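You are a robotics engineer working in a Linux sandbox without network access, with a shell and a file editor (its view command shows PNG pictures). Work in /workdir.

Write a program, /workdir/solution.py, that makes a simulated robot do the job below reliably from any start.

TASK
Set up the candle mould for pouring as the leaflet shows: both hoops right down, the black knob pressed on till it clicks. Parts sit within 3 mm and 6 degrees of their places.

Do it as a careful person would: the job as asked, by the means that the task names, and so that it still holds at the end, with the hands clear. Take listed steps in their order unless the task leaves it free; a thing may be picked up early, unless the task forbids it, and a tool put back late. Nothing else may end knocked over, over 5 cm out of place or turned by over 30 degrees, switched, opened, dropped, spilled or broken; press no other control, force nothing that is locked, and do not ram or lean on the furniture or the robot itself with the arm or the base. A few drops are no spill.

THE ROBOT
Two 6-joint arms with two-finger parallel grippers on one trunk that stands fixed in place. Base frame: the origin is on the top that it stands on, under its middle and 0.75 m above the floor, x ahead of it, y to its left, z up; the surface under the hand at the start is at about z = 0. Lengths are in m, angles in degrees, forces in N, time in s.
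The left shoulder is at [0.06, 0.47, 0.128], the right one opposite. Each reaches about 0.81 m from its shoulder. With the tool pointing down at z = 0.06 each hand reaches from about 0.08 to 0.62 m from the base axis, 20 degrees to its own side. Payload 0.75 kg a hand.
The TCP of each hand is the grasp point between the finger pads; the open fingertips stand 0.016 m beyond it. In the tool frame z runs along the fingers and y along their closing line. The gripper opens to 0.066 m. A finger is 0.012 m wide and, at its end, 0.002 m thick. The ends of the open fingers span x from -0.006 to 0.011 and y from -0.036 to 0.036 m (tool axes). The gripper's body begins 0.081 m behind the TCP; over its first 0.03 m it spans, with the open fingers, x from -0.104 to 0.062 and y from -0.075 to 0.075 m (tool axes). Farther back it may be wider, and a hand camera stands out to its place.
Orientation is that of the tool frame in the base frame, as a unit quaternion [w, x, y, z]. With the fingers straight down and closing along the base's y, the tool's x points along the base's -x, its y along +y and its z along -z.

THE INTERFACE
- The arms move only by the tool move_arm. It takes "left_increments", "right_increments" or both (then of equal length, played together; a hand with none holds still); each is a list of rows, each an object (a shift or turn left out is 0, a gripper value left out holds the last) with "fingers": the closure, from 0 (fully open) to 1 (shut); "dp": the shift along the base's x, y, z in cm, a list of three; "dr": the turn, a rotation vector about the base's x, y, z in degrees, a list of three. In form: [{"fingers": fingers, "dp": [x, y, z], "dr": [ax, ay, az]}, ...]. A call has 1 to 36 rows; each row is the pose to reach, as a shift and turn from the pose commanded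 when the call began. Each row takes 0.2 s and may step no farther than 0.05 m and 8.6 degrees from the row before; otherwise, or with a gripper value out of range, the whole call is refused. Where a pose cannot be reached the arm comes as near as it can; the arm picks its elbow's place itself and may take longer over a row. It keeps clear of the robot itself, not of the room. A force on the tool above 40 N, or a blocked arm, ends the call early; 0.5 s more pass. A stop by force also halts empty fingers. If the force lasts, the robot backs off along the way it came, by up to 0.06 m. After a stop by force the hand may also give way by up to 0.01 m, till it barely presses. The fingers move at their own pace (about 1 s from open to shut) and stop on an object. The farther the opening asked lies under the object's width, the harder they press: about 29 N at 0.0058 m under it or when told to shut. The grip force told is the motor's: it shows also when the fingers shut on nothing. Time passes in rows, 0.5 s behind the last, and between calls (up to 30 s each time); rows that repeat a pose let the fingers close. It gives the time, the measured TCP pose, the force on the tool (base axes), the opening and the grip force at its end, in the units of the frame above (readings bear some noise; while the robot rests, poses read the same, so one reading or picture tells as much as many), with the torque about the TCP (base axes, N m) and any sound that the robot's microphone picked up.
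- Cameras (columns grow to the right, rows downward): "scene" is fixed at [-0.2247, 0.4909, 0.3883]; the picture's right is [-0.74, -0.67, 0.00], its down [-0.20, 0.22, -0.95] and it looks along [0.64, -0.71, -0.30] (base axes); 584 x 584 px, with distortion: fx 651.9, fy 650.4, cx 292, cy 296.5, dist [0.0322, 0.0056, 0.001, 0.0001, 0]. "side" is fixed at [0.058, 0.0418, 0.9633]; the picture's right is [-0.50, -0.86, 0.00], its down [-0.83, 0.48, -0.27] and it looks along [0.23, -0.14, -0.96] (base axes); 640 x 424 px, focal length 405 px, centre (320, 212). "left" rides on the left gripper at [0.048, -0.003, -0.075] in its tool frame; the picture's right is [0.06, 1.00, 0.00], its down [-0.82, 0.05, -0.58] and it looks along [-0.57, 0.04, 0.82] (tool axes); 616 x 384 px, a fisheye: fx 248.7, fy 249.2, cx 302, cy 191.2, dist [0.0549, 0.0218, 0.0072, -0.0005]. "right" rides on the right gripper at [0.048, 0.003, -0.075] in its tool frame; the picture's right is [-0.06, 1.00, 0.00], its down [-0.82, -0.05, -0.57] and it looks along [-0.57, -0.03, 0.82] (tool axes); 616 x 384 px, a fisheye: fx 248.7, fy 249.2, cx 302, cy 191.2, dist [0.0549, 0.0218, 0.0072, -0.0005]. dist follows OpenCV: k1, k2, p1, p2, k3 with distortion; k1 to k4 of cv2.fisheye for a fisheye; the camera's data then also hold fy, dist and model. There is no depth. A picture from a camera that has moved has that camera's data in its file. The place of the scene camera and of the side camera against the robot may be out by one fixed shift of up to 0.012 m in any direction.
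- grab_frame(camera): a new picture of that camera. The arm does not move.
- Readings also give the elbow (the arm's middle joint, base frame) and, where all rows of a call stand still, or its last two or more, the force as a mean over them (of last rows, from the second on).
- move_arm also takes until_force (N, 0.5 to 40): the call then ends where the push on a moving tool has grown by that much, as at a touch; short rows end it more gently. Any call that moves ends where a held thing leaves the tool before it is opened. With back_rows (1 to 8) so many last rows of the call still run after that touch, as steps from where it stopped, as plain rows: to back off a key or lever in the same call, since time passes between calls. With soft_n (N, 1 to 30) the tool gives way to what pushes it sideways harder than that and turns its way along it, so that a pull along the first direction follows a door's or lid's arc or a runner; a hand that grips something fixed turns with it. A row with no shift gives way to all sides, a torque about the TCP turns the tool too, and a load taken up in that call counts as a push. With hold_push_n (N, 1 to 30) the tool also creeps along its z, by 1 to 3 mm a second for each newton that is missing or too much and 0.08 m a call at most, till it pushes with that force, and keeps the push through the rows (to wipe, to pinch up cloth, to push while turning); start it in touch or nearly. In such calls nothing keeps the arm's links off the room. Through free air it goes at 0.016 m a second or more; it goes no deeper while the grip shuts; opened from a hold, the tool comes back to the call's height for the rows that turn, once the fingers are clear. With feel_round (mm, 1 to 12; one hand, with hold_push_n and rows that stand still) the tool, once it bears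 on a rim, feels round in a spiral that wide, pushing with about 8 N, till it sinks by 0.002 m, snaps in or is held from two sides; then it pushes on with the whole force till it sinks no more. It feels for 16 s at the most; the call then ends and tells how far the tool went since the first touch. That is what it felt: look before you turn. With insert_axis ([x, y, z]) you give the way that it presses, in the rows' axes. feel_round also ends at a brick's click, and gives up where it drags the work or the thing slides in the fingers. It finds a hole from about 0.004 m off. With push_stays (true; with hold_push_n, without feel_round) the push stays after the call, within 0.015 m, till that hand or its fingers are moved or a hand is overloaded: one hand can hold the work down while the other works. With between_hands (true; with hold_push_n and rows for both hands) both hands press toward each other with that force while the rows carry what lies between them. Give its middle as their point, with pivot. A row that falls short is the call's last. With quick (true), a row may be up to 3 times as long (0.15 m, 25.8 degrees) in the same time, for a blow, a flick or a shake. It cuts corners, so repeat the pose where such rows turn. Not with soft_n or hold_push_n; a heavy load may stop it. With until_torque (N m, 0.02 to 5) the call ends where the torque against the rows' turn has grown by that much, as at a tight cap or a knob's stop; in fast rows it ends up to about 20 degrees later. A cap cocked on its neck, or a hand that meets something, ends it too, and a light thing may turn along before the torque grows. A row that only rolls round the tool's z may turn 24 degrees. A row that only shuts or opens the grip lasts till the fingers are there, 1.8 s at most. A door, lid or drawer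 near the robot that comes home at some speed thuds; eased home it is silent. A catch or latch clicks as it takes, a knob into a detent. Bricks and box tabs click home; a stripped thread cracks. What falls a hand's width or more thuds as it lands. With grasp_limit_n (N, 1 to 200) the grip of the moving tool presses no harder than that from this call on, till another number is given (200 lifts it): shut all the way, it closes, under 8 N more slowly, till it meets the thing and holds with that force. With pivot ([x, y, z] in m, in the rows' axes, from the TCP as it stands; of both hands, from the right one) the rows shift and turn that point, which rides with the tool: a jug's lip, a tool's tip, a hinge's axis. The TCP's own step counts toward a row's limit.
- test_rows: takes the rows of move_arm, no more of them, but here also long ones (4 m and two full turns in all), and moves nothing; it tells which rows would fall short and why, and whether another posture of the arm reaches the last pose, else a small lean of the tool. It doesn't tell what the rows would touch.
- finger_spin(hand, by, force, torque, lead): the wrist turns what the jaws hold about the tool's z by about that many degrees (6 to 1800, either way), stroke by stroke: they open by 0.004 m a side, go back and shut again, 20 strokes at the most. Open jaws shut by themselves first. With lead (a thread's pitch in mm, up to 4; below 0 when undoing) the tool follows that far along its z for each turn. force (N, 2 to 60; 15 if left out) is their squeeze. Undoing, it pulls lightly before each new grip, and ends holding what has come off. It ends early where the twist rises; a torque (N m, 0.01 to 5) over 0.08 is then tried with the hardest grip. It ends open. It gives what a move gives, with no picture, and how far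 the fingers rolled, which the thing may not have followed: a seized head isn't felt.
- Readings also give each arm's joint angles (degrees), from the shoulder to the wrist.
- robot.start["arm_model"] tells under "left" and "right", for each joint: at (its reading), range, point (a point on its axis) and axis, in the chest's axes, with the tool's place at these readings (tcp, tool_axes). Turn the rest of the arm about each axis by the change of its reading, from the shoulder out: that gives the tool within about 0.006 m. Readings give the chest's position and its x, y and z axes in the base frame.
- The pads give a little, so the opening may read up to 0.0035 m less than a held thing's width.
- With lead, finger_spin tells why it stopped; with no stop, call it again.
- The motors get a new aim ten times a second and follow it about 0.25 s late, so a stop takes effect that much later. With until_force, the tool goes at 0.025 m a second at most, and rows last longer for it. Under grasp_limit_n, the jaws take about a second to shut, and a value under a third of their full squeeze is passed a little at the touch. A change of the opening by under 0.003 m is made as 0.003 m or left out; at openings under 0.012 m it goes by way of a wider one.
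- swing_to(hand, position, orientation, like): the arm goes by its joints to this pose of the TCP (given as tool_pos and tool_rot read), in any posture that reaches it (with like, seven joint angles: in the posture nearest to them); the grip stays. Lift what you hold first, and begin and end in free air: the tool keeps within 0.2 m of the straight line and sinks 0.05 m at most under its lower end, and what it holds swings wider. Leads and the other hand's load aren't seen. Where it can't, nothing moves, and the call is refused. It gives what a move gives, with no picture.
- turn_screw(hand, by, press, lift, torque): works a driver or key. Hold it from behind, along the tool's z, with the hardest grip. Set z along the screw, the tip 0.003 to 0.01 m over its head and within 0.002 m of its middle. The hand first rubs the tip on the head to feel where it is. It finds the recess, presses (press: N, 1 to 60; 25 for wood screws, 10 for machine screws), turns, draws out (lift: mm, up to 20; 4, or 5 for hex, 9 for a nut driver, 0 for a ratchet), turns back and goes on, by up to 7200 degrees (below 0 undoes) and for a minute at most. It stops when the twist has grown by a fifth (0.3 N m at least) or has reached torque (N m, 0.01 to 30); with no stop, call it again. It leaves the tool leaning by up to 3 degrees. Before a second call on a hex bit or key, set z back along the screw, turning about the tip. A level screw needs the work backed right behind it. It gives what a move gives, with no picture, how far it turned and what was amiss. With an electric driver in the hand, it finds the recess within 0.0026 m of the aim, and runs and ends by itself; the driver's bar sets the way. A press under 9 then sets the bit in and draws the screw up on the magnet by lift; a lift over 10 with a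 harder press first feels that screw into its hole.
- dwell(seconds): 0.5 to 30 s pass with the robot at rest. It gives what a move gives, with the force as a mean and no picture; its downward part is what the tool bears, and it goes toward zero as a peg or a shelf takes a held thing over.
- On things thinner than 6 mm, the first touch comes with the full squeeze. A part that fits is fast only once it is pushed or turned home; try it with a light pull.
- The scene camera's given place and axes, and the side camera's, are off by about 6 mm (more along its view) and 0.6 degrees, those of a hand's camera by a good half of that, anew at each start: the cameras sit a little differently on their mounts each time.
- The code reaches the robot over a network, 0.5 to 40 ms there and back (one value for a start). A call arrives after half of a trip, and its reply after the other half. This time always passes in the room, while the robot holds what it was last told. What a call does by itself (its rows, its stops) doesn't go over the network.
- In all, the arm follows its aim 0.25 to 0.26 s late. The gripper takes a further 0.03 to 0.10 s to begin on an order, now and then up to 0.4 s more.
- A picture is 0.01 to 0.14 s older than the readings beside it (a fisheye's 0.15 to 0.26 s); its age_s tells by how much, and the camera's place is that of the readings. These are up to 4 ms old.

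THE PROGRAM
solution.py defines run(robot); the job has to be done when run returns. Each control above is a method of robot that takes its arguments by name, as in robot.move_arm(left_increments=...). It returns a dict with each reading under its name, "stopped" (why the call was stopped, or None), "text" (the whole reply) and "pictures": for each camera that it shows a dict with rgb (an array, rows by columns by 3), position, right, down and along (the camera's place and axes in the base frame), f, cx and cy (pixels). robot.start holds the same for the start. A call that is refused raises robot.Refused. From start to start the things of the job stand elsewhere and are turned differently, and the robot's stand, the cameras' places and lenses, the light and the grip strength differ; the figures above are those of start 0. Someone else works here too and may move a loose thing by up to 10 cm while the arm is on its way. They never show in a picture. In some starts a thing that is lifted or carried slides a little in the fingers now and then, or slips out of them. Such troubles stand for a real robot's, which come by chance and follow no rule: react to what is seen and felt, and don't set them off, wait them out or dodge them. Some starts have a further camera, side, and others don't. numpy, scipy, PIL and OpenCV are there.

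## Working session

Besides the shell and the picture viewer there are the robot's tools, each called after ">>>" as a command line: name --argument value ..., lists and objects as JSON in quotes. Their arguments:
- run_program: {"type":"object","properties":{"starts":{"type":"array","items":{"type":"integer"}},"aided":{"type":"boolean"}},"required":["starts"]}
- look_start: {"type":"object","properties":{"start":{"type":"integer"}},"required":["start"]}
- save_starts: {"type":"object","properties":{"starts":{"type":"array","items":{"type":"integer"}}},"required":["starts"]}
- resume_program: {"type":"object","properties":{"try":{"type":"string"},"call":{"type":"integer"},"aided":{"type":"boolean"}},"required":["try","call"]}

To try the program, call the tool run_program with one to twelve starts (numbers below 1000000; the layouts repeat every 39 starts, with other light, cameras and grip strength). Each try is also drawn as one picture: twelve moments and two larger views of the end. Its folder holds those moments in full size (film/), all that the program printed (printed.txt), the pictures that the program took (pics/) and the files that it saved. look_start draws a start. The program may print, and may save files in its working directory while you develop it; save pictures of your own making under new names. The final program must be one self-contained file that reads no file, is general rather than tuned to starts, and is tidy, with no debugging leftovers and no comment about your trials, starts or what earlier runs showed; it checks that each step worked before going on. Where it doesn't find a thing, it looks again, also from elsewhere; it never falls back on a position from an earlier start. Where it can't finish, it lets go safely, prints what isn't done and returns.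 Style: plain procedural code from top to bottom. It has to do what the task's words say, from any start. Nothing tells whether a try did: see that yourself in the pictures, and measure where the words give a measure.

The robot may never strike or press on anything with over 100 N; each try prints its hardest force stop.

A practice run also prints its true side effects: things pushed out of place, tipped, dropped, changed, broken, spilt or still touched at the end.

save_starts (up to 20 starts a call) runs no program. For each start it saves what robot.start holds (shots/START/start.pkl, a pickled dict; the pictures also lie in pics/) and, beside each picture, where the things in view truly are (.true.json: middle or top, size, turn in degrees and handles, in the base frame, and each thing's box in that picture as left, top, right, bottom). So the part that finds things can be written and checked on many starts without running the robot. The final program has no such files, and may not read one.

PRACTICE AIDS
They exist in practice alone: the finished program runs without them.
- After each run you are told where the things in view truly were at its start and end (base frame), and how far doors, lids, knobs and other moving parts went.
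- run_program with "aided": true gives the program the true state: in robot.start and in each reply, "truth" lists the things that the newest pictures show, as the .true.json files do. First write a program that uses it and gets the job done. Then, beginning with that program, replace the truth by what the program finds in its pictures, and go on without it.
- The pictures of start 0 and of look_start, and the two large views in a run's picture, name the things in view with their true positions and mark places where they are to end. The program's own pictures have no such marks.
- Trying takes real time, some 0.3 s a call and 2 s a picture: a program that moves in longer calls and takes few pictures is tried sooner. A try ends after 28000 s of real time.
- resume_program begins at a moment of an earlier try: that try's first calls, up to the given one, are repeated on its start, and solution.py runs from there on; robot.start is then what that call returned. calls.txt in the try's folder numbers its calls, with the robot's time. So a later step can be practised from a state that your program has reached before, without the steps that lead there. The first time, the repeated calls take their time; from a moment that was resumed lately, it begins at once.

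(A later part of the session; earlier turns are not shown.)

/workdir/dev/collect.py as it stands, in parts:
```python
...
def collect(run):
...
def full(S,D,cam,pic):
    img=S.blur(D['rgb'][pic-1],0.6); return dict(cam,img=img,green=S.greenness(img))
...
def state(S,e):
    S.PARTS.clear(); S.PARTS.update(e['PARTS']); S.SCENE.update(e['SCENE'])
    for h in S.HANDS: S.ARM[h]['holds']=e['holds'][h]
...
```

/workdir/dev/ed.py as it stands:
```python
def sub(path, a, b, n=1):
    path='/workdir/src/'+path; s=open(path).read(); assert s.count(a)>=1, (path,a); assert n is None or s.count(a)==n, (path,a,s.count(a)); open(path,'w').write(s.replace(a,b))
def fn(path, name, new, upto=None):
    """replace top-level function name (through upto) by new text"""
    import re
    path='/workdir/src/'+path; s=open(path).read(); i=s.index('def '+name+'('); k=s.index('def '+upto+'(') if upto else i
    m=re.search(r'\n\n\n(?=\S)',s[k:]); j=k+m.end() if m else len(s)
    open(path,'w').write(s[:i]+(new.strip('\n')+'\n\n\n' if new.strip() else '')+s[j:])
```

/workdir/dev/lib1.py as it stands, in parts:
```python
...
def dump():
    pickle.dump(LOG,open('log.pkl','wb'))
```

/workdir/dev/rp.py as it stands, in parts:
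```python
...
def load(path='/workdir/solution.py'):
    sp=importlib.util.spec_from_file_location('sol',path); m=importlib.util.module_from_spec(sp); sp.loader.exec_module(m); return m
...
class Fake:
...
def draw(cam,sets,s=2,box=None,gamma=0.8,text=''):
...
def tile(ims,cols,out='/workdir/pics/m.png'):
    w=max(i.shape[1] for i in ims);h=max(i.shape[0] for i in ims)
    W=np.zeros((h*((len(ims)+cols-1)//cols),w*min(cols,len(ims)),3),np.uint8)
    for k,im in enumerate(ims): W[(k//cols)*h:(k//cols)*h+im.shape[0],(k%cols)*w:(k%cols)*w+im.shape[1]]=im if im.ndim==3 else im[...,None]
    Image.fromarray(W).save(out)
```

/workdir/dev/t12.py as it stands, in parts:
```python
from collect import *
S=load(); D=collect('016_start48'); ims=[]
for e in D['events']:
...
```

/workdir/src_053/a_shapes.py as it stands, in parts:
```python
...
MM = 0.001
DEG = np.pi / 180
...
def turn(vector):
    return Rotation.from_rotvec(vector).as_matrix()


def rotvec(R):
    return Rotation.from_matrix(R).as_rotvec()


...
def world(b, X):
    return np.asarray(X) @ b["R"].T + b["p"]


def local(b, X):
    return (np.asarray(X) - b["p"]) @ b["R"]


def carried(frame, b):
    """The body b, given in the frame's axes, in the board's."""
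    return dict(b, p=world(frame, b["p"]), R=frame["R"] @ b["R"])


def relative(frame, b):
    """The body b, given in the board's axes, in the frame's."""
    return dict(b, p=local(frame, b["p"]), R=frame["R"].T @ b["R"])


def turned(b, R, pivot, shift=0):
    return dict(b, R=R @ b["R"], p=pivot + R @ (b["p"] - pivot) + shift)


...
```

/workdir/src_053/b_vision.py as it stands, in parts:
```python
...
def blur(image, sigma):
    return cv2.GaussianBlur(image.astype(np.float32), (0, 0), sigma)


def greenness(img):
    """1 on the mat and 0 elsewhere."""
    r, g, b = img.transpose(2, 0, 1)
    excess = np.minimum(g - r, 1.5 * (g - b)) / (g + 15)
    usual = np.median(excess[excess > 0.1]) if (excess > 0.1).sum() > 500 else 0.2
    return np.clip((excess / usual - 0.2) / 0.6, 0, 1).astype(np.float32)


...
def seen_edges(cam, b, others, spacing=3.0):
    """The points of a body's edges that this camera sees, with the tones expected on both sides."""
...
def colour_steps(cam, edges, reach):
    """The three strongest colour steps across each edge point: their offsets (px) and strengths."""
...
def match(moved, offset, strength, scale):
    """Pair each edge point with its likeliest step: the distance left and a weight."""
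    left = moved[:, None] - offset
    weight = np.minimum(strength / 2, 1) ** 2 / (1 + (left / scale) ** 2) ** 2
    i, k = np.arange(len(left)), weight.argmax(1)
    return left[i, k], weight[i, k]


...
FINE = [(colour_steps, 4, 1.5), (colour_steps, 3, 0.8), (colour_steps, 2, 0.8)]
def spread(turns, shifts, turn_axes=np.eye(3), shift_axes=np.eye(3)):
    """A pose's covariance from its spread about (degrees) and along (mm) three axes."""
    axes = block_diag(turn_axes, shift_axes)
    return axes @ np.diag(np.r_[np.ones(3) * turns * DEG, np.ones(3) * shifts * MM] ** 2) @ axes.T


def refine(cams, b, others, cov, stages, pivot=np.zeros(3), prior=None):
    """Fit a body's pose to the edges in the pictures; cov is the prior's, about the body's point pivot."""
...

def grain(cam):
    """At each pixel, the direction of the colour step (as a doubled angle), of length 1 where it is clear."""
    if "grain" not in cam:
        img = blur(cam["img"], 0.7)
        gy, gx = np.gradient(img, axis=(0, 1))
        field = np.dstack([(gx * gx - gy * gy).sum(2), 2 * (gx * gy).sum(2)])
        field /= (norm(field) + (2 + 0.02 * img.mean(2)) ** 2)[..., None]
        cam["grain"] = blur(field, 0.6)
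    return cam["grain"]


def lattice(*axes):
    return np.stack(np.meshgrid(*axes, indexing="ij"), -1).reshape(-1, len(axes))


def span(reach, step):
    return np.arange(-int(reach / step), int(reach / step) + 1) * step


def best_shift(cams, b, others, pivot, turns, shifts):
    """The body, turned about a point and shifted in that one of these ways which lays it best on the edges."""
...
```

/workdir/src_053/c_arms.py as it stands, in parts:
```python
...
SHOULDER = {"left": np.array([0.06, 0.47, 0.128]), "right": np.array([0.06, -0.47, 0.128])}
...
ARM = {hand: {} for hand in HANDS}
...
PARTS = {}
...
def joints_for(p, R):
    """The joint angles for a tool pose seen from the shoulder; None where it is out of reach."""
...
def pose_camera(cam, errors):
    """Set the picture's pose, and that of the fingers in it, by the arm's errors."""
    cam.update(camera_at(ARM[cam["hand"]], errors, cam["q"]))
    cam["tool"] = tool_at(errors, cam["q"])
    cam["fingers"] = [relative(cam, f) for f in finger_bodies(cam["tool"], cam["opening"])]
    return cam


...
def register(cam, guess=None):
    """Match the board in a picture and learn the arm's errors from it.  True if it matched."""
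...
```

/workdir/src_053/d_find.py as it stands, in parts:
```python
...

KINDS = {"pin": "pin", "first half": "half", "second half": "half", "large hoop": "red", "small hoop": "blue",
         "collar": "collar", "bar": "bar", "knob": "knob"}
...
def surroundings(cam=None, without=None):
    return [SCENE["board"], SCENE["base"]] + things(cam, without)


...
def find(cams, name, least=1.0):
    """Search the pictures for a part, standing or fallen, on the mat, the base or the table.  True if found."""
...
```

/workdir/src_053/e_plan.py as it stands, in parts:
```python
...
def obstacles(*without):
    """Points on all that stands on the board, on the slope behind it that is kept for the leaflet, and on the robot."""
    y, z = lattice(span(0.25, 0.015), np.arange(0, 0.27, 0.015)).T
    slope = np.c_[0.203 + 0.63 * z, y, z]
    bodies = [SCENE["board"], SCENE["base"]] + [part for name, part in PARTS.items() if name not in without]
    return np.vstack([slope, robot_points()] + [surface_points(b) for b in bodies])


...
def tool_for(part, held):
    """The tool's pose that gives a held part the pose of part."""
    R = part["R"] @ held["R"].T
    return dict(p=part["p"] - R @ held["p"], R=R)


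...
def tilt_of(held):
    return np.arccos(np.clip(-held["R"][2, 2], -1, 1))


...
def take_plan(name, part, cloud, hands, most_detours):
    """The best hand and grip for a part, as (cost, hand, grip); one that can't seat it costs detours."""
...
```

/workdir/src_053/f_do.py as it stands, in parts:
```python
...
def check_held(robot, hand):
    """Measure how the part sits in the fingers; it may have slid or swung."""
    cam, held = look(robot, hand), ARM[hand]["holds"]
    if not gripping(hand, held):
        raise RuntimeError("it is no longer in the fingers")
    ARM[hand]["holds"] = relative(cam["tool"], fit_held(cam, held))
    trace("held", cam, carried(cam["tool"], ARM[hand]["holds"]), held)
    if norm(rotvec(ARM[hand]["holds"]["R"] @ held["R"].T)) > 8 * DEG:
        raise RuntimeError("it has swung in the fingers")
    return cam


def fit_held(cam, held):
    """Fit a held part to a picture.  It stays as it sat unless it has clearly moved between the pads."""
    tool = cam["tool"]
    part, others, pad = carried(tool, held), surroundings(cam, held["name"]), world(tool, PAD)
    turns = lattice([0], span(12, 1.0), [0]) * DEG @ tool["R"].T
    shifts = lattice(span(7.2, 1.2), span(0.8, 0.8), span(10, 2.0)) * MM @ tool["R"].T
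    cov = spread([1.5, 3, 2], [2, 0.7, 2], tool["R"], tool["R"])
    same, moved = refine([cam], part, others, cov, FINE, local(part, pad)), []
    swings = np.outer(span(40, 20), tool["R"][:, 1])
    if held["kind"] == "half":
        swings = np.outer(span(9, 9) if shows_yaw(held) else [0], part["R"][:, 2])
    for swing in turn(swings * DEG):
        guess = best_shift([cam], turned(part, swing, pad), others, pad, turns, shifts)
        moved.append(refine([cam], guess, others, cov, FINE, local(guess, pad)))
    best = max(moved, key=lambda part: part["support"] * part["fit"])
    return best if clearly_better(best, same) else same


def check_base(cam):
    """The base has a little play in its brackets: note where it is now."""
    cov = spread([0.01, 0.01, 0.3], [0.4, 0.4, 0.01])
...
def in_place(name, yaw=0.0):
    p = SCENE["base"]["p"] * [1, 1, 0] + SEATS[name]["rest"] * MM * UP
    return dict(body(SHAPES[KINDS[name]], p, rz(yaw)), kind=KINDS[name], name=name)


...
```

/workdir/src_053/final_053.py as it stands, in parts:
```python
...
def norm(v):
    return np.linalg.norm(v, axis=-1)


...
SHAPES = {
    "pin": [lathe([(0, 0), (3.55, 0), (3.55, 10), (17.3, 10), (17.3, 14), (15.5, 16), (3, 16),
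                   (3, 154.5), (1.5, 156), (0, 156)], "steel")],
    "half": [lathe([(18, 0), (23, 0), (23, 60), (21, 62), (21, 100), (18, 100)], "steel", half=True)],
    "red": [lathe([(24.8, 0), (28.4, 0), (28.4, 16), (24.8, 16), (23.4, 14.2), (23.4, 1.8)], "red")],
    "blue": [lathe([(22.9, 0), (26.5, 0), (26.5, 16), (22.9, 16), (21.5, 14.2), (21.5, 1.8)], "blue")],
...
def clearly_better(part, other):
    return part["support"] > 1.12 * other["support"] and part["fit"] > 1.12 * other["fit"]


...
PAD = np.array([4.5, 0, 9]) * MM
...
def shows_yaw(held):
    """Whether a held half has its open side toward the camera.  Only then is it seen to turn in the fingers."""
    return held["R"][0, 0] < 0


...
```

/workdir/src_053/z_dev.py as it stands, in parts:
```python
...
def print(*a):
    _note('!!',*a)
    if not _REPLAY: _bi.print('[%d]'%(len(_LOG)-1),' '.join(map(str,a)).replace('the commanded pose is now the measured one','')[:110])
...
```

View /workdir/pics/m.png

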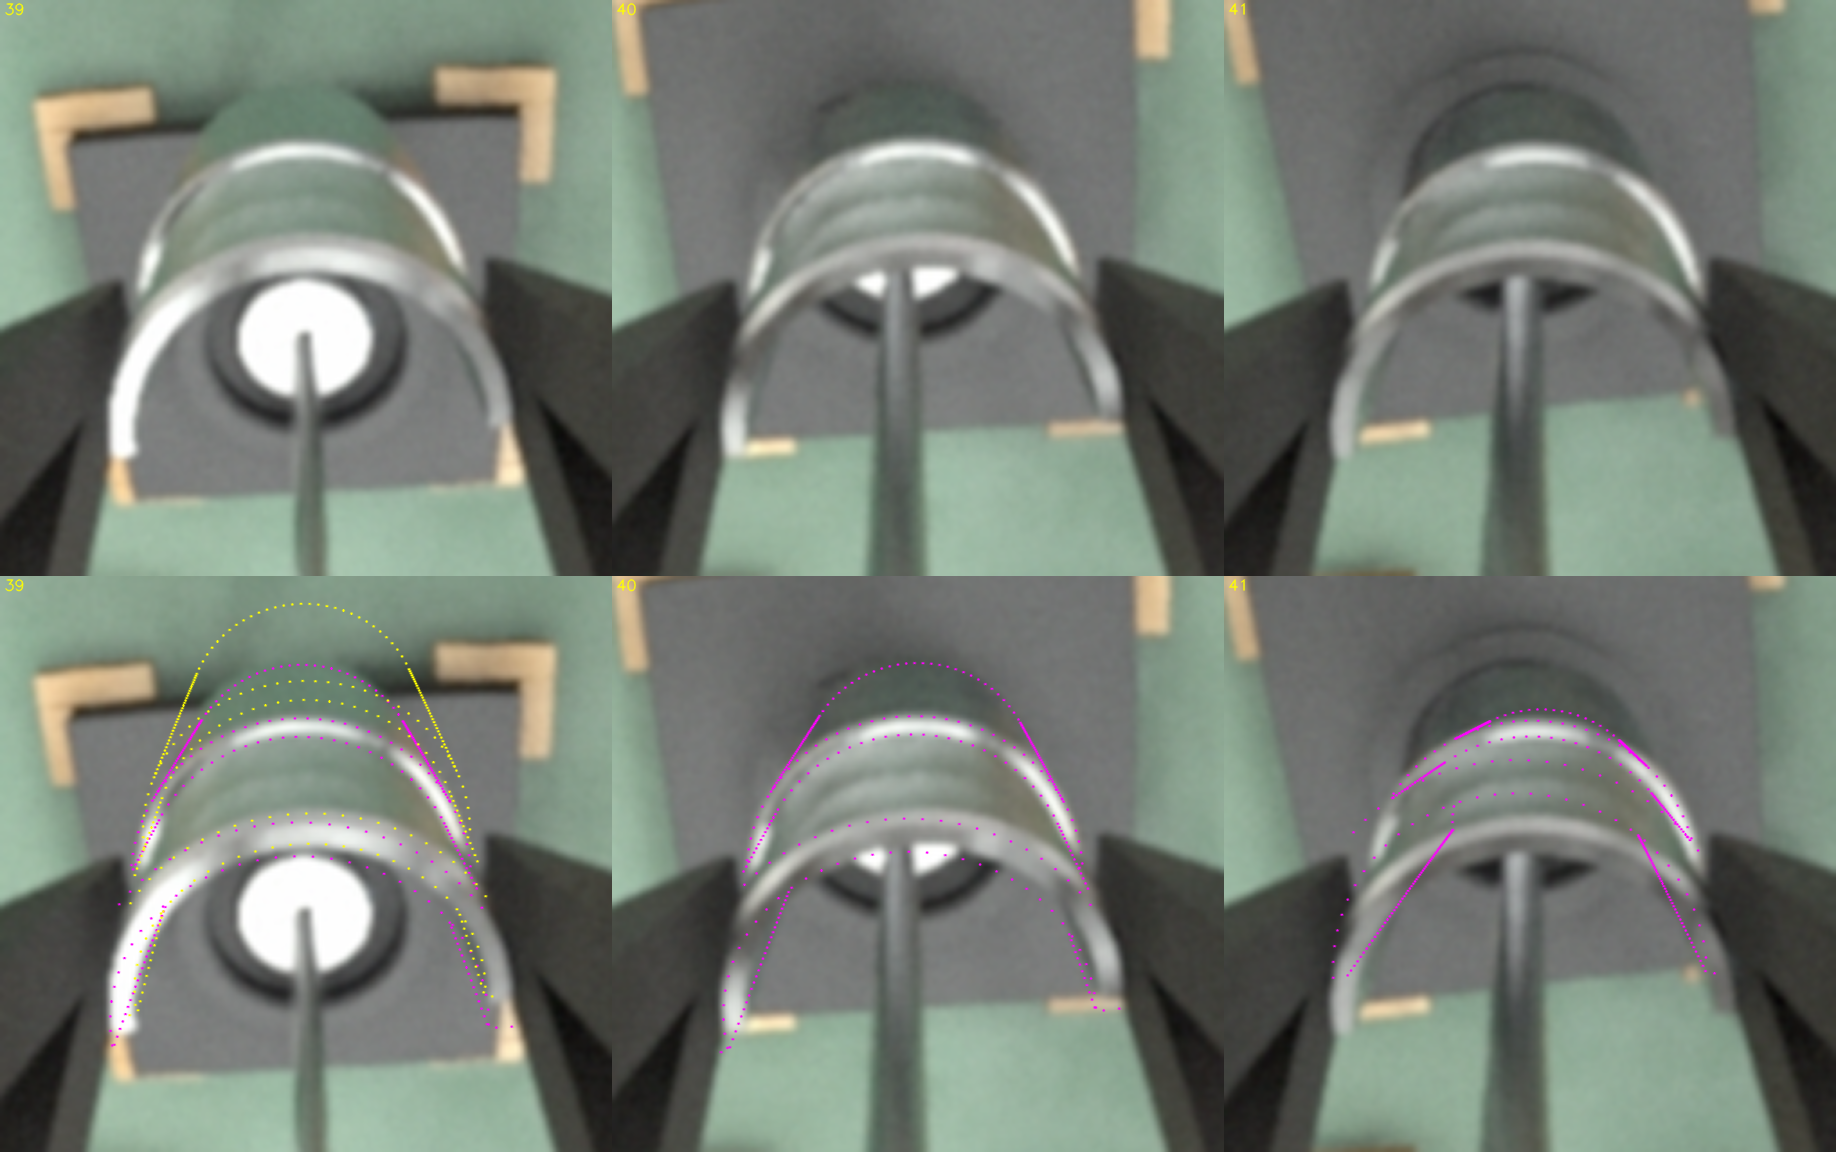

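```bash
cd /workdir/dev; cat > t60.py <<'PY'
from collect import *
import time
S=load(); MM,DEG=S.MM,S.DEG
for run,pics in (('055_start644',(39,40,41)),('016_start48',(18,))):
  try: D=collect(run)
  except Exception as ex: print(run,ex); continue
  held0=None
  for p in pics:
    e=[e for e in D['events'] if e['pic']==p][-1]; state(S,e); cam=full(S,D,e['cam'],p)
    held0=held0 or e['was']; tool=cam['tool']; part=S.carried(tool,held0); pad=S.world(tool,S.PAD); others=S.surroundings(cam,held0['name'])
    cov=S.spread([1.5,3,2],[2,0.7,2],tool['R'],tool['R']); out=[]
    for sw in range(-18,7,2):
      for dz in (-9,-6,-3,0,3,6):
        g=S.turned(part,S.turn(sw*DEG*tool['R'][:,1]),pad,dz*MM*tool['R'][:,2])
        g=S.best_shift([cam],g,others,pad,np.zeros((1,3)),S.lattice(S.span(4,.5),S.span(.8,.8),[0])*MM@tool['R'].T)
        f=S.refine([cam],g,others,cov,S.FINE,S.local(g,pad))
        h=S.relative(tool,f); out.append((f['support']*f['fit'],f['fit'],f['support'],(S.world(h,held0['pinch'])-S.world(held0,held0['pinch']))*1e3,S.rotvec(h['R']@held0['R'].T)/DEG))
    out.sort(key=lambda o:-o[0]); print(run,p); seen=[]
    for o in out:
        if any(np.abs(o[3]-s[3]).max()<1.5 and np.abs(o[4]-s[4]).max()<1.5 for s in seen): continue
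        seen.append(o); print('  %.1f %.2f/%.0f'%o[:3],o[3],o[4])
        if len(seen)>5: break
PY
python3 t60.py
```

```text
055_start644 39
  68.5 0.43/158 [ 1.84 -0.52  2.97] [  0.6  -15.86  -1.21]
  64.4 0.42/152 [ 0.97 -0.58  6.13] [  0.52 -15.81  -1.34]
  50.4 0.40/125 [-1.4  -0.23 -0.89] [ 1.64 -6.15 -1.1 ]
  49.6 0.36/137 [ 3.7  -0.04 -8.81] [  1.29 -16.58  -2.62]
  49.3 0.36/137 [ 3.86 -0.15 -8.56] [  2.06 -13.34  -1.16]
  45.2 0.34/132 [ 3.25  0.27 -8.52] [  0.69 -16.11   0.59]
055_start644 40
  74.7 0.46/164 [ 3.61 -0.89 -1.59] [ -0.29 -16.73  -1.79]
  71.9 0.44/163 [ 2.95  0.18 -5.51] [  0.58 -17.08   1.63]
  68.1 0.43/160 [ 3.49  0.21 -7.34] [  1.09 -17.1    0.46]
  62.1 0.45/139 [-1.25 -0.25 -0.77] [ 1.64 -6.72 -1.07]
  61.7 0.41/149 [ 1.27 -0.59  0.26] [  0.2  -17.17   0.73]
  54.0 0.38/143 [ 3.77 -0.38 -8.6 ] [  1.74 -13.24  -2.77]
055_start644 41
  78.7 0.46/173 [ 3.15  0.01 -4.04] [ -0.71 -15.11   0.76]
  75.4 0.45/166 [ 3.21  0.84 -2.4 ] [ -0.69 -16.73   2.16]
  73.9 0.44/168 [ 3.35  0.22 -5.74] [ -0.53 -14.77   1.4 ]
  64.5 0.42/155 [ 2.6   0.07 -1.35] [ -0.72 -15.43   0.64]
  60.1 0.40/150 [ 2.97  0.45 -7.21] [ -0.74 -17.57   1.51]
  58.1 0.40/146 [ 2.45  0.75 -5.58] [ -0.46 -17.54   1.76]Traceback (most recent call last):
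  File "/workdir/dev/t60.py", line 17, in <module>
    h=S.relative(tool,f); out.append((f['support']*f['fit'],f['fit'],f['support'],(S.world(h,held0['pinch'])-S.world(held0,held0['pinch']))*1e3,S.rotvec(h['R']@held0['R'].T)/DEG))
                                                                                             ~~~~~^^^^^^^^^
KeyError: 'pinch'
```

```bash
cd /workdir; python3 - <<'PY'
from PIL import Image, ImageDraw
d='/workdir/runs/054_start644/pics/'
sel=['159_right','161_right','167_right','182_left']
W=Image.new('RGB',(616*2,384*2))
for i,f in enumerate(sel):
    im=Image.open(d+f+'.png').convert('RGB'); ImageDraw.Draw(im).text((5,5),f,fill=(255,255,0)); W.paste(im,((i%2)*616,(i//2)*384))
W.save('/tmp/m644.png')
PY
cat runs/054_start644/pics/087_left.json; cat dev/plan39.py
```

```text
{"position": [0.1845, 0.1899, 0.3144], "right": [0.892, 0.4516, -0.0202], "down": [0.39, -0.7459, 0.5399], "along": [0.2288, -0.4895, -0.8415], "f": 248.7, "cx": 302.0, "cy": 191.2, "fy": 249.2, "dist": [0.0549, 0.0218, 0.0072, -0.0005], "model": "fisheye", "age_s": 0.229}from rp import *
import json,time
from multiprocessing import Pool
S=load(); S._HOOK[:]=[]
from t10 import truth,NAME
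def setup(n):
    st=pickle.load(open(f'/workdir/shots/{n}/start.pkl','rb'))
    class R: start=st
    S.wake(R); T=truth(n); b=[np.array(t['centre']) for t in T if t['name']=='mould base'][0]*[1,1,0]
    for h in S.HANDS: S.ARM[h]['errors'][6:9]=S.SHOULDER[h]-b
    hs=[t for t in T if t['name']=='mould half']
    for name,kind in S.KINDS.items():
        t=hs.pop() if kind=='half' and hs else next((t for t in T if t['name']==NAME[kind] and kind!='half'),None)
        if t is None: print(n,'no',name); continue
        if kind=='pin' and t['p'][2]<0.07:
            ax=np.array({14:(-.995,.02,-.1),22:(.92,.02,.39),32:(.04,-.995,-.1)}[n]); R=S.rz(np.arctan2(ax[1],ax[0]))@S.ry(np.arccos(ax[2]))
            S.PARTS[name]=dict(S.body(S.SHAPES[kind],t['p']-R[:,2]*.078,R),kind=kind,name=name); continue
        S.PARTS[name]=dict(S.standing(kind,t['p'][:2],np.radians(t['yaw'])),name=name)
    for h in S.HANDS: move(h,S.robot_pose(h,*S.PARK[h]))
def move(h,pose): S.ARM[h]['q']=S.joints_to(h,pose)
S.go=lambda robot,h,poses,**k: move(h,poses[-1])
def trav(h,goal,op):
    o='left' if h=='right' else 'right'; home=S.robot_pose(o,*S.PARK[o])
    if S.norm(S.tool_of(o)['p']-home['p'])>.03: S.route(o,home,.066); move(o,home)
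    r=S.route(h,goal,op); move(h,goal); return max(p['p'][2] for p in r)
def one(n):
    setup(n); out=f'{n:2}'; t0=time.time()
    for name,kind in S.KINDS.items():
        out+=' |'
        if name in S.PARTS:
          try:
            for k in range(4):
                cost,h,held=S.take_plan(name,S.PARTS[name],S.obstacles(name),S.HANDS,2)
                if h is None: out+=' NONE'; break
                tilt=np.degrees(np.arccos(-held["R"][2,2]))*(-1 if held["R"][0,2]>0 else 1); out+=f' {h[0].upper()}'+(f'{tilt:.0f}' if abs(tilt)>1 else '')+(f'({cost:.1f})' if cost%3>.7 or cost>6 else '')+('w' if held['width']<.004 else '')+('n' if held['opening']-held['width']<.0085 else '')
                hv=S.hover(S.PARTS[name],held)
                if not S.in_sight(h,hv,S.PARTS[name]['p']): out+='v'; trav(h,S.viewpoint(h,S.PARTS[name]['p'],.05,.2),.066)
                trav(h,hv,held['opening']); move(h,S.raised(S.tool_for(S.PARTS.pop(name),held),.02)); S.ARM[h]['holds']=held=dict(held,name=name)
                c,yaw=S.seat_plan(h,name,held,S.obstacles(name))
                if c<=S.DETOUR[kind]:
                    trav(h,S.over_base(h,S.SEATS[name]['clear'],yaw,(55 if kind=="half" else 0,0)),held['width']); S.ARM[h]['holds']=None
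                    se=S.SEATS[name]; S.PARTS[name]=dict(S.body(S.SHAPES[kind],S.UP*se['rest']*1e-3,S.rz(yaw)),kind=kind,name=name)
                    move(h,S.tool_for(dict(p=S.UP*se['stages'][-1]*1e-3,R=S.rz(yaw)),held)); S.withdraw(None,h); trav("right",S.viewpoint("right",S.PARTS[name]["p"],.09,.16 if se["rest"]<100 else .21,-35*S.DEG),.066); trav("right",S.viewpoint("right",S.PARTS[name]["p"],.09,.16 if se["rest"]<100 else .21,35*S.DEG),.066); break
                pl=S.rest_plan(h,held,name); trav(h,S.raised(S.tool_for(S.landing(pl,held),held),.02),held['width']); S.ARM[h]['holds']=None; S.PARTS[name]=dict(pl,name=name); move(h,S.hover(pl,held))
          except Exception as e:
            import traceback; out+=' ERR '+str(e)[:40]+str([(f.name,f.lineno) for f in traceback.extract_tb(e.__traceback__)]); S.ARM[h]['holds']=None; move(h,S.robot_pose(h,*S.PARK[h]))
        else: out+=' -'
        se=S.SEATS[name]; S.PARTS[name]=dict(S.body(S.SHAPES[kind],S.UP*se['rest']*1e-3,S.rz(np.radians(se.get('yaws',[0])[0]))),kind=kind,name=name)
    return out+' %.0fs'%(time.time()-t0)
if __name__=='__main__':
    with Pool(2) as p:
        for o in p.imap(one,[int(a) for a in sys.argv[1:]] or [n for n in range(39) if n!=36]): print(o)
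```

View /tmp/m644.png

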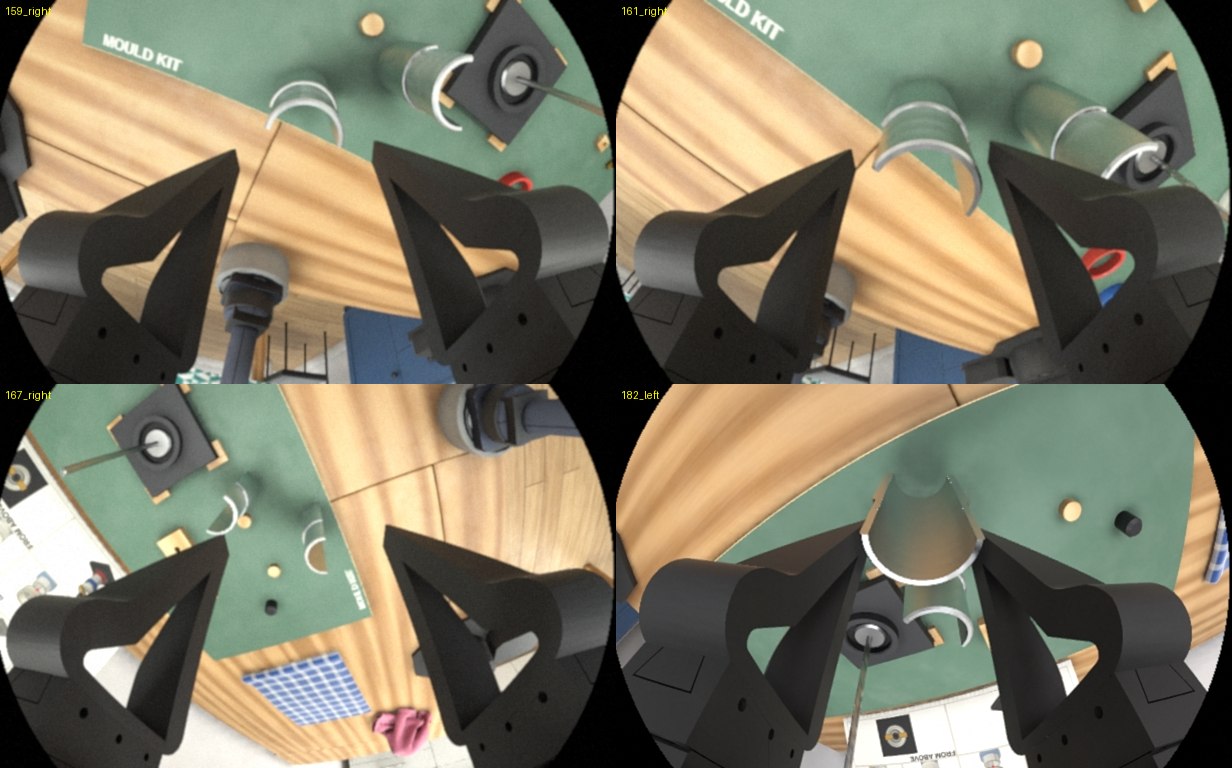

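```bash
cd /workdir/dev; cat > t61.py <<'PY'
from rp import *
import json
S=load(); S._HOOK[:]=[]; MM,DEG=S.MM,S.DEG
F=Fake('055_start644')
class Stop(BaseException): pass
def hook(tag,*a):
    if tag=='mark': raise Stop()
S._HOOK.append(hook)
try: S.run(F)
except Stop: pass
S._HOOK[:]=[]
print({k:np.round(v['p']*1e3) for k,v in S.PARTS.items()})
S.PARTS['pin']=S.in_place('pin')
lost=[n for n in('first half','second half') if S.PARTS[n]['p'][0]<-0.1][0]; print(lost)
d='/workdir/runs/054_start644/pics/'
def cam_of(f,hand='left'):
    j=json.load(open(d+f+'.json')); arm=S.ARM[hand]
    c=dict(p=np.array(j['position']),R=S.turn(S.rotvec(np.array([j['right'],j['down'],j['along']]).T)))
    tool=S.tool_for(c,arm['mount']); q=S.joints_for(tool['p']-S.SHOULDER[hand],tool['R'])
    img=S.blur(np.array(Image.open(d+f+'.png').convert('RGB')),0.6)
    cam=S.pose_camera(dict(arm['lens'],hand=hand,q=q,opening=.066,img=img,green=S.greenness(img)),arm['errors']); S.register(cam); return cam
ims=[]
S.PARTS.pop(lost)
for a,b in (('087','090'),('093','095'),('098','100'),('130','132')):
    cams=[cam_of(a+'_left'),cam_of(b+'_left')]
    ok=S.find(cams,lost); P=S.PARTS[lost]
    cost,h,held=S.take_plan(lost,P,S.obstacles(lost),S.HANDS,2)
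    print(a,ok,'%.2f/%.0f'%(P['fit'],P['support']),P['p']*1e3,'x axis',P['R'][:,0],'z axis',P['R'][:,2],'cost',cost,h,held and (held['pinch']*1e3,S.tilt_of(held)/DEG))
    ims.append(draw(cams[1],[(S.seen_edges(cams[1],P,S.surroundings(None,lost))['uv'],(255,0,255))],3,(250,10,450,140),text=a))
    pickle.dump((S.ARM,S.SCENE,dict(S.PARTS)),open(f'/tmp/lying_{a}.pkl','wb'))
    S.PARTS.pop(lost)
tile(ims,2)
PY
python3 t61.py
```

```text
cpu 40 s, calls 25, pictures 11
{'knob': array([ -4., 283.,   9.]), 'bar': array([  72., -298.,    8.]), 'collar': array([ 121., -225.,    9.]), 'small hoop': array([-111., -259.,    9.]), 'large hoop': array([ -91., -126.,    9.]), 'second half': array([-138.,  203.,    9.]), 'first half': array([-55.,  95.,   9.]), 'pin': array([ 124., -102.,    9.])}
second half
087 True 0.45/54 [-131.93  226.9     6.28] x axis [-0.    0.04  1.  ] z axis [-0.1   0.99 -0.04] cost inf None None
093 True 0.48/58 [-132.2   227.02    3.58] x axis [-0.02 -0.01  1.  ] z axis [-0.1   1.    0.01] cost inf None None
098 True 0.50/60 [-132.04  227.33    3.33] x axis [-0.01 -0.01  1.  ] z axis [-0.1   1.    0.01] cost inf None None
130 True 0.34/40 [-132.86  227.57    5.74] x axis [-0.01  0.01  1.  ] z axis [-0.08  1.   -0.01] cost 19.62966314779044 left (array([10.5,  0. , 35. ]), np.float64(95.0))
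```

View /workdir/pics/m.png

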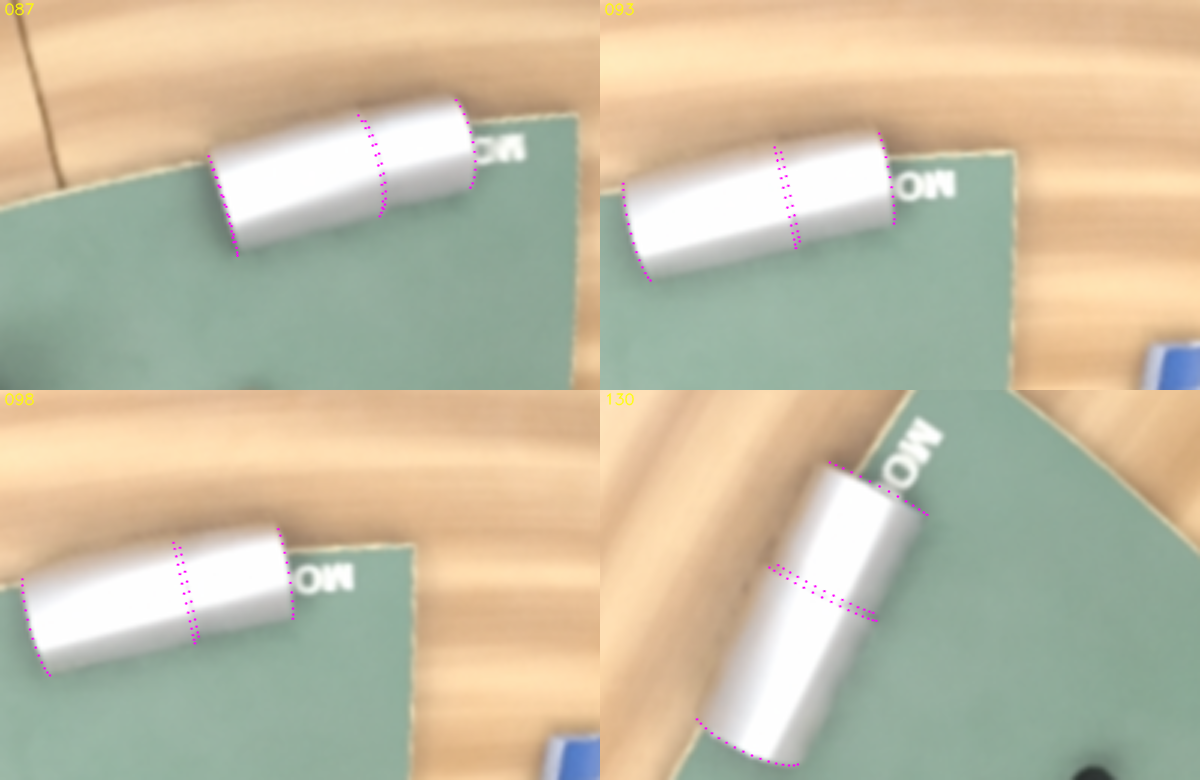

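```bash
cd /workdir/dev; cat > t62.py <<'PY'
from collect import *
import time
S=load(); MM,DEG=S.MM,S.DEG
def cover(cam,part,others,cell=3):
    e=S.seen_edges(cam,part,others)
    if not len(e['uv']): return 0,0
    w=S.match(np.zeros(len(e['uv'])),*S.colour_steps(cam,e,2),0.8)[1]
    c=np.unique(e['uv']//cell,axis=0,return_inverse=True)[1].ravel(); share=1/np.bincount(c)[c]
    return (w@share)/(share.sum()+5),w@share
if __name__=='__main__':
 for run,pics in (('055_start644',(39,40,41)),('016_start48',(18,))):
  D=collect(run); held0=None
  for p in pics:
    e=[e for e in D['events'] if e['pic']==p][-1]; state(S,e); cam=full(S,D,e['cam'],p)
    held0=held0 or dict(dict(pinch=np.array([8,0,90])*MM),**e['was']); tool=cam['tool']; part=S.carried(tool,held0); pad=S.world(tool,S.PAD); others=S.surroundings(cam,held0['name'])
    cov=S.spread([1.5,3,2],[2,0.7,2],tool['R'],tool['R']); out=[]
    for sw in range(-18,7,2):
      for dz in (-9,-6,-3,0,3,6):
        g=S.turned(part,S.turn(sw*DEG*tool['R'][:,1]),pad,dz*MM*tool['R'][:,2])
        g=S.best_shift([cam],g,others,pad,np.zeros((1,3)),S.lattice(S.span(4,.5),S.span(.8,.8),[0])*MM@tool['R'].T)
        f=S.refine([cam],g,others,cov,S.FINE,S.local(g,pad)); a,b=cover(cam,f,others)
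        h=S.relative(tool,f); out.append((a*b,a,b,(S.world(h,held0['pinch'])-S.world(held0,held0['pinch']))*1e3,S.rotvec(h['R']@held0['R'].T)/DEG))
    out.sort(key=lambda o:-o[0]); print(run,p); seen=[]
    for o in out:
        if any(np.abs(o[3]-s[3]).max()<1.5 and np.abs(o[4]-s[4]).max()<1.5 for s in seen): continue
        seen.append(o); print('  %.1f %.2f/%.0f'%o[:3],o[3],o[4])
        if len(seen)>3: break
PY
python3 t62.py; cat heldstat.py; ls ../runs/*/cams.pkl | wc -l; ls ../runs/*/log.pkl | wc -l; nproc; df -h /workdir | tail -1
```

```text
055_start644 39
  41.0 0.45/90 [-1.4  -0.23 -0.89] [ 1.64 -6.15 -1.1 ]
  32.4 0.41/80 [-1.27 -0.14 -0.97] [ 0.99 -7.85 -0.78]
  26.6 0.36/74 [ 1.18 -0.98 -7.13] [ 0.7  -8.94 -1.46]
  26.3 0.37/71 [ 1.46 -1.1  -5.34] [  0.43 -10.26  -1.25]
055_start644 40
  47.8 0.48/99 [-1.12 -0.35 -1.21] [ 1.56 -6.77 -1.47]
  36.5 0.42/88 [-1.64 -0.19 -2.4 ] [ 1.65 -5.07 -1.09]
  31.2 0.39/80 [-1.87 -0.01  0.67] [ 0.75 -7.51 -0.44]
  30.2 0.42/73 [-2.57  0.06  2.74] [ 0.94 -7.01 -0.93]
055_start644 41
  38.3 0.44/88 [-2.65  0.22 -1.54] [ 0.03 -4.95 -1.29]
  36.6 0.42/86 [-1.35  0.08 -2.81] [-0.64 -6.92 -0.72]
  26.4 0.37/70 [ 3.46  0.3  -6.84] [ -0.38 -14.46   1.62]
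  25.5 0.35/73 [-3.59  0.12  1.07] [-0.07 -4.05  0.06]
016_start48 18
  65.9 0.56/117 [-0.58 -1.4   0.15] [ 0.23 -0.19  1.17]
  35.7 0.42/85 [ 0.11 -1.02 -3.23] [ 0.45 -0.33  1.3 ]
  32.1 0.39/82 [ 0.95 -0.47 -5.35] [ 0.75 -0.77  1.93]
  31.9 0.40/80 [-2.36 -1.13  3.95] [ 0.36  0.61 -0.93]
import sys,re,numpy as np
for run in sys.argv[1:]:
    for l in open(f'/workdir/runs/{run}/notes.txt'):
        m=re.match(r'  held pic(\d+) (.*) (\d\.\d\d)/(\d+) at .* change \((.*)\) \((.*)\)',l)
        if m:
            d=np.array(m[5].split(),float); r=np.array(m[6].split(),float)
            if np.linalg.norm(d)>2.5 or np.linalg.norm(r)>2 or float(m[3])<.45: print(run,m[1],m[2],m[3],m[4],d,r)
97
195
2
/dev/vda        252G   25G   57G  30% /
```

```bash
cd /workdir; python3 - <<'PY'
import sys; sys.path.insert(0,'dev')
from ed import *
fn('f_do.py','fit_held','''
def fit_held(cam, held):
    """Fit a held part to a picture.  It stays as it sat unless it has clearly swung or slid between the pads."""
    tool = cam["tool"]
    part, others, pad = carried(tool, held), surroundings(cam, held["name"]), world(tool, PAD)
    turns = lattice([0], span(4, 1.0), [0]) * DEG @ tool["R"].T
    shifts = lattice(span(7.2, 1.2), span(0.8, 0.8), span(4, 2.0)) * MM @ tool["R"].T
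    cov = spread([1.5, 3, 2], [2, 0.7, 2], tool["R"], tool["R"])
    swings, spins, slides = span(40, 8), [0], np.arange(-8, 30 if held["kind"] == "pin" else 9, 8)
    if held["kind"] == "half":
        swings, spins = span(16, 8), span(9, 9) if shows_yaw(held) else [0]
    guesses = [part]
    for swing, spin, slide in lattice(swings, spins, slides):
        R = turn(swing * DEG * tool["R"][:, 1]) @ turn(spin * DEG * part["R"][:, 2])
        guess = turned(part, R, pad, -slide * MM * R @ part["R"][:, 2])
        guesses.append(best_shift([cam], guess, others, pad, turns, shifts))
    same, *moved = (rated(cam, refine([cam], b, others, cov, FINE, local(b, pad)), others) for b in guesses)
    best = max(moved, key=lambda part: part["support"] * part["fit"])
    return best if clearly_better(best, same) else same
''')
sub('b_vision.py','''def grain(cam):''','''def rated(cam, b, others):
    """A body with its match to a picture rated anew, so that edge points which crowd into one spot count once."""
    edges = seen_edges(cam, b, others)
    if not len(edges["uv"]):
        return dict(b, support=0, fit=0)
    weight = match(np.zeros(len(edges["uv"])), *colour_steps(cam, edges, 2), 0.8)[1]
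    _, spot, crowd = np.unique(edges["uv"] // 3, axis=0, return_inverse=True, return_counts=True)
    support = weight @ (1 / crowd[spot.ravel()])
    return dict(b, support=support, fit=support / (len(crowd) + 5))


def grain(cam):''')
PY
./build.sh; cd dev; cat > t63.py <<'PY'
"""new fit_held against the old one on logged pictures"""
from collect import *
import time,glob,sys
from multiprocessing import Pool
S=load(); O=load('/workdir/src_053/final_053.py'); MM,DEG=S.MM,S.DEG
def one(run):
    D=collect(run); out=[]
    for e in D['events']:
        if e['tag']!='held': continue
        if len(sys.argv)>2 and e['was']['kind'] not in sys.argv[2].split(','): continue
        state(S,e); state(O,e); cam=full(S,D,e['cam'],e['pic']); was=dict(e['was'],solids=S.SHAPES[e['was']['kind']])
        t=time.process_time(); n=S.fit_held(cam,was); t=time.process_time()-t; o=O.fit_held(cam,was)
        def ch(f):
            h=S.relative(cam['tool'],f); return np.r_[(h['p']-was['p'])*1e3,S.rotvec(h['R']@was['R'].T)/DEG]
        orat=S.rated(cam,o,S.surroundings(cam,was['name']))
        out.append(dict(run=run,pic=e['pic'],kind=was['kind'],new=ch(n),old=ch(o),nf=(n['fit'],n['support']),of=(orat['fit'],orat['support']),t=t,n=n,o=o))
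    return out
if __name__=='__main__':
    runs=sorted(f.split('/')[-2] for f in glob.glob('/workdir/runs/*/cams.pkl'))[::-1]; runs=[r for r in runs if int(r[:3])>=int(sys.argv[1])]; R=[]
    with Pool(2) as p:
        for out in p.imap(one,runs):
            R+=out
            for r in out:
                if np.linalg.norm((r['new']-r['old'])[:3])>1.5 or np.linalg.norm((r['new']-r['old'])[3:])>2.5:
                    print(r['run'],r['pic'],r['kind'],'old %.2f/%.0f'%r['of'],r['old'].round(1),'new %.2f/%.0f'%r['nf'],r['new'].round(1),flush=True)
    pickle.dump(R,open('/tmp/held_cmp.pkl','wb')); print(len(R),'events',{k:round(np.mean([r['t'] for r in R if r['kind']==k]),2) for k in set(r['kind'] for r in R)})
PY
ls ../runs/*/cams.pkl | cut -d/ -f3 | cut -c1-3 | uniq -c | tr '\n' ' '; export OMP_NUM_THREADS=1 OPENBLAS_NUM_THREADS=1; time python3 t63.py 55
```

```text
      4 015      10 016       9 017       5 018      12 019      12 020      12 022      11 025       1 026       6 027       6 029       8 030       1 055 055_start644 14 pin old 0.22/26 [-21.2  -1.8   8.3   0.5 -11.1   0.1] new 0.36/36 [-23.   -2.2  22.4   0.7 -11.5   0.2]
055_start644 15 pin old 0.20/10 [-16.6   2.3  -0.4  -0.6 -13.9   0.2] new 0.20/26 [ 13.    2.  -11.6  -0.5   3.2  -0. ]
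055_start644 16 pin old 0.19/10 [ 0.9 -2.9  1.2  1.2  0.4 -0.3] new 0.43/19 [-35.5   2.2   2.8  -0.9 -11.4  -1.1]
055_start644 17 pin old 0.22/12 [ 3.2 -0.1 -1.3 -0.   1.  -0.8] new 0.30/18 [ 6.7 -0.1  0.1  0.1  2.1  0.1]
055_start644 18 pin old 0.17/10 [ 6.4 -1.3 11.4  0.2  2.9  0.2] new 0.27/20 [-19.5   2.6 -18.9  -0.6 -11.8  -0.4]
055_start644 19 pin old 0.12/8 [-0.6  0.8  1.2 -0.4 -0.1  0.4] new 0.43/11 [-8.1 -0.3 18.5  0.3 -0.4 -0.3]
055_start644 39 half old 0.32/67 [-10.6  -1.1  -8.1   0.   -6.9  -0.3] new 0.38/76 [-13.4  -1.6  -2.9   1.1  -7.7  -1.1]
055_start644 41 half old 0.30/55 [-9.5  2.  -0.3 -1.7 -7.9  3.3] new 0.37/75 [ 2.  -0.8 -3.3  0.6  0.2  0.1]
11 events {'pin': np.float64(2.31), 'half': np.float64(0.77)}
real	0m27.247s
user	0m26.937s
sys	0m0.200s
```

```bash
cd /workdir/dev; export OMP_NUM_THREADS=1 OPENBLAS_NUM_THREADS=1; time python3 t63.py 22 2>&1 | cut -c1-190
```

```text
Still running in the background as job /tmp/bash_jobs.1000/395d3b094b56 (pid 16305).
```

```bash
cd /workdir; python3 - <<'PY'
from PIL import Image, ImageDraw
import glob
fs=sorted(f for f in glob.glob('/workdir/runs/054_start645/pics/*.png') if int(f.split('/')[-1][:3])>33)
print([f.split('/')[-1][:-4] for f in fs[:26]])
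sel=[fs[i] for i in (1,2,3,8,15,16,17,18,19)]
W=Image.new('RGB',(520*3,400*3))
for i,f in enumerate(sel):
    im=Image.open(f).convert('RGB').crop((175,0,435,200)).resize((520,400),Image.BICUBIC); ImageDraw.Draw(im).text((5,5),f.split('/')[-1],fill=(255,255,0)); W.paste(im,((i%3)*520,(i//3)*400))
W.save('/tmp/m645.png')
PY
grep -v settle runs/055_start645/notes.txt | head -14 | cut -c1-160
```

```text
['037_right', '039_right', '045_right', '058_right', '064_right', '072_right', '085_right', '098_right', '105_right', '110_right', '122_right', '132_right', '144_right', '155_right', '164_right', '172_right', '184_right', '188_right', '193_right', '205_right', '213_right', '225_right', '234_right', '246_right', '258_right', '273_right']
== pin (call 25, pic 11)
  take pin 1.08 right tilt 30 open 34 pinch (0.0 0.0 82.1) (122.5 140.7 9.0)
  fit pic12 pin 0.59/146 (121.7 140.1 9.3) moved (-0.7 -0.6 0.3) (0.0 0.1 0.0)
  fit pic13 pin 0.61/270 (121.7 139.6 9.9) moved (-0.0 -0.5 0.6) (-0.3 0.0 0.0)
  shut 4.8
== pin (call 31, pic 13)
  held pic14 pin 0.64/260 at (0.6 -1.5 39.9) change (0.2 -0.3 -0.9) (0.1 0.7 -0.1)
  foot dip (-1.4 -0.5 21.4) [1.1, 2.1, -0.1]
  foot 12.5 (0.2 1.5 16.4) [0.7, 1.3, 3.4]
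== pin (call 45, pic 14)
  judge pic16 pin 0.57/265 (0.1 0.2 15.3) moved (0.0 0.3 0.3) (-0.2 0.2 0.0)
== first half (call 49, pic 16)
  take first half 0.14 right tilt 0 open 56 pinch (8.0 0.0 90.0) (-129.8 -3.9 9.0)
  fit pic17 first half 0.55/134 (-129.6 -5.6 7.9) moved (0.2 -1.7 -1.1) (-0.0 0.2 -0.0)
```

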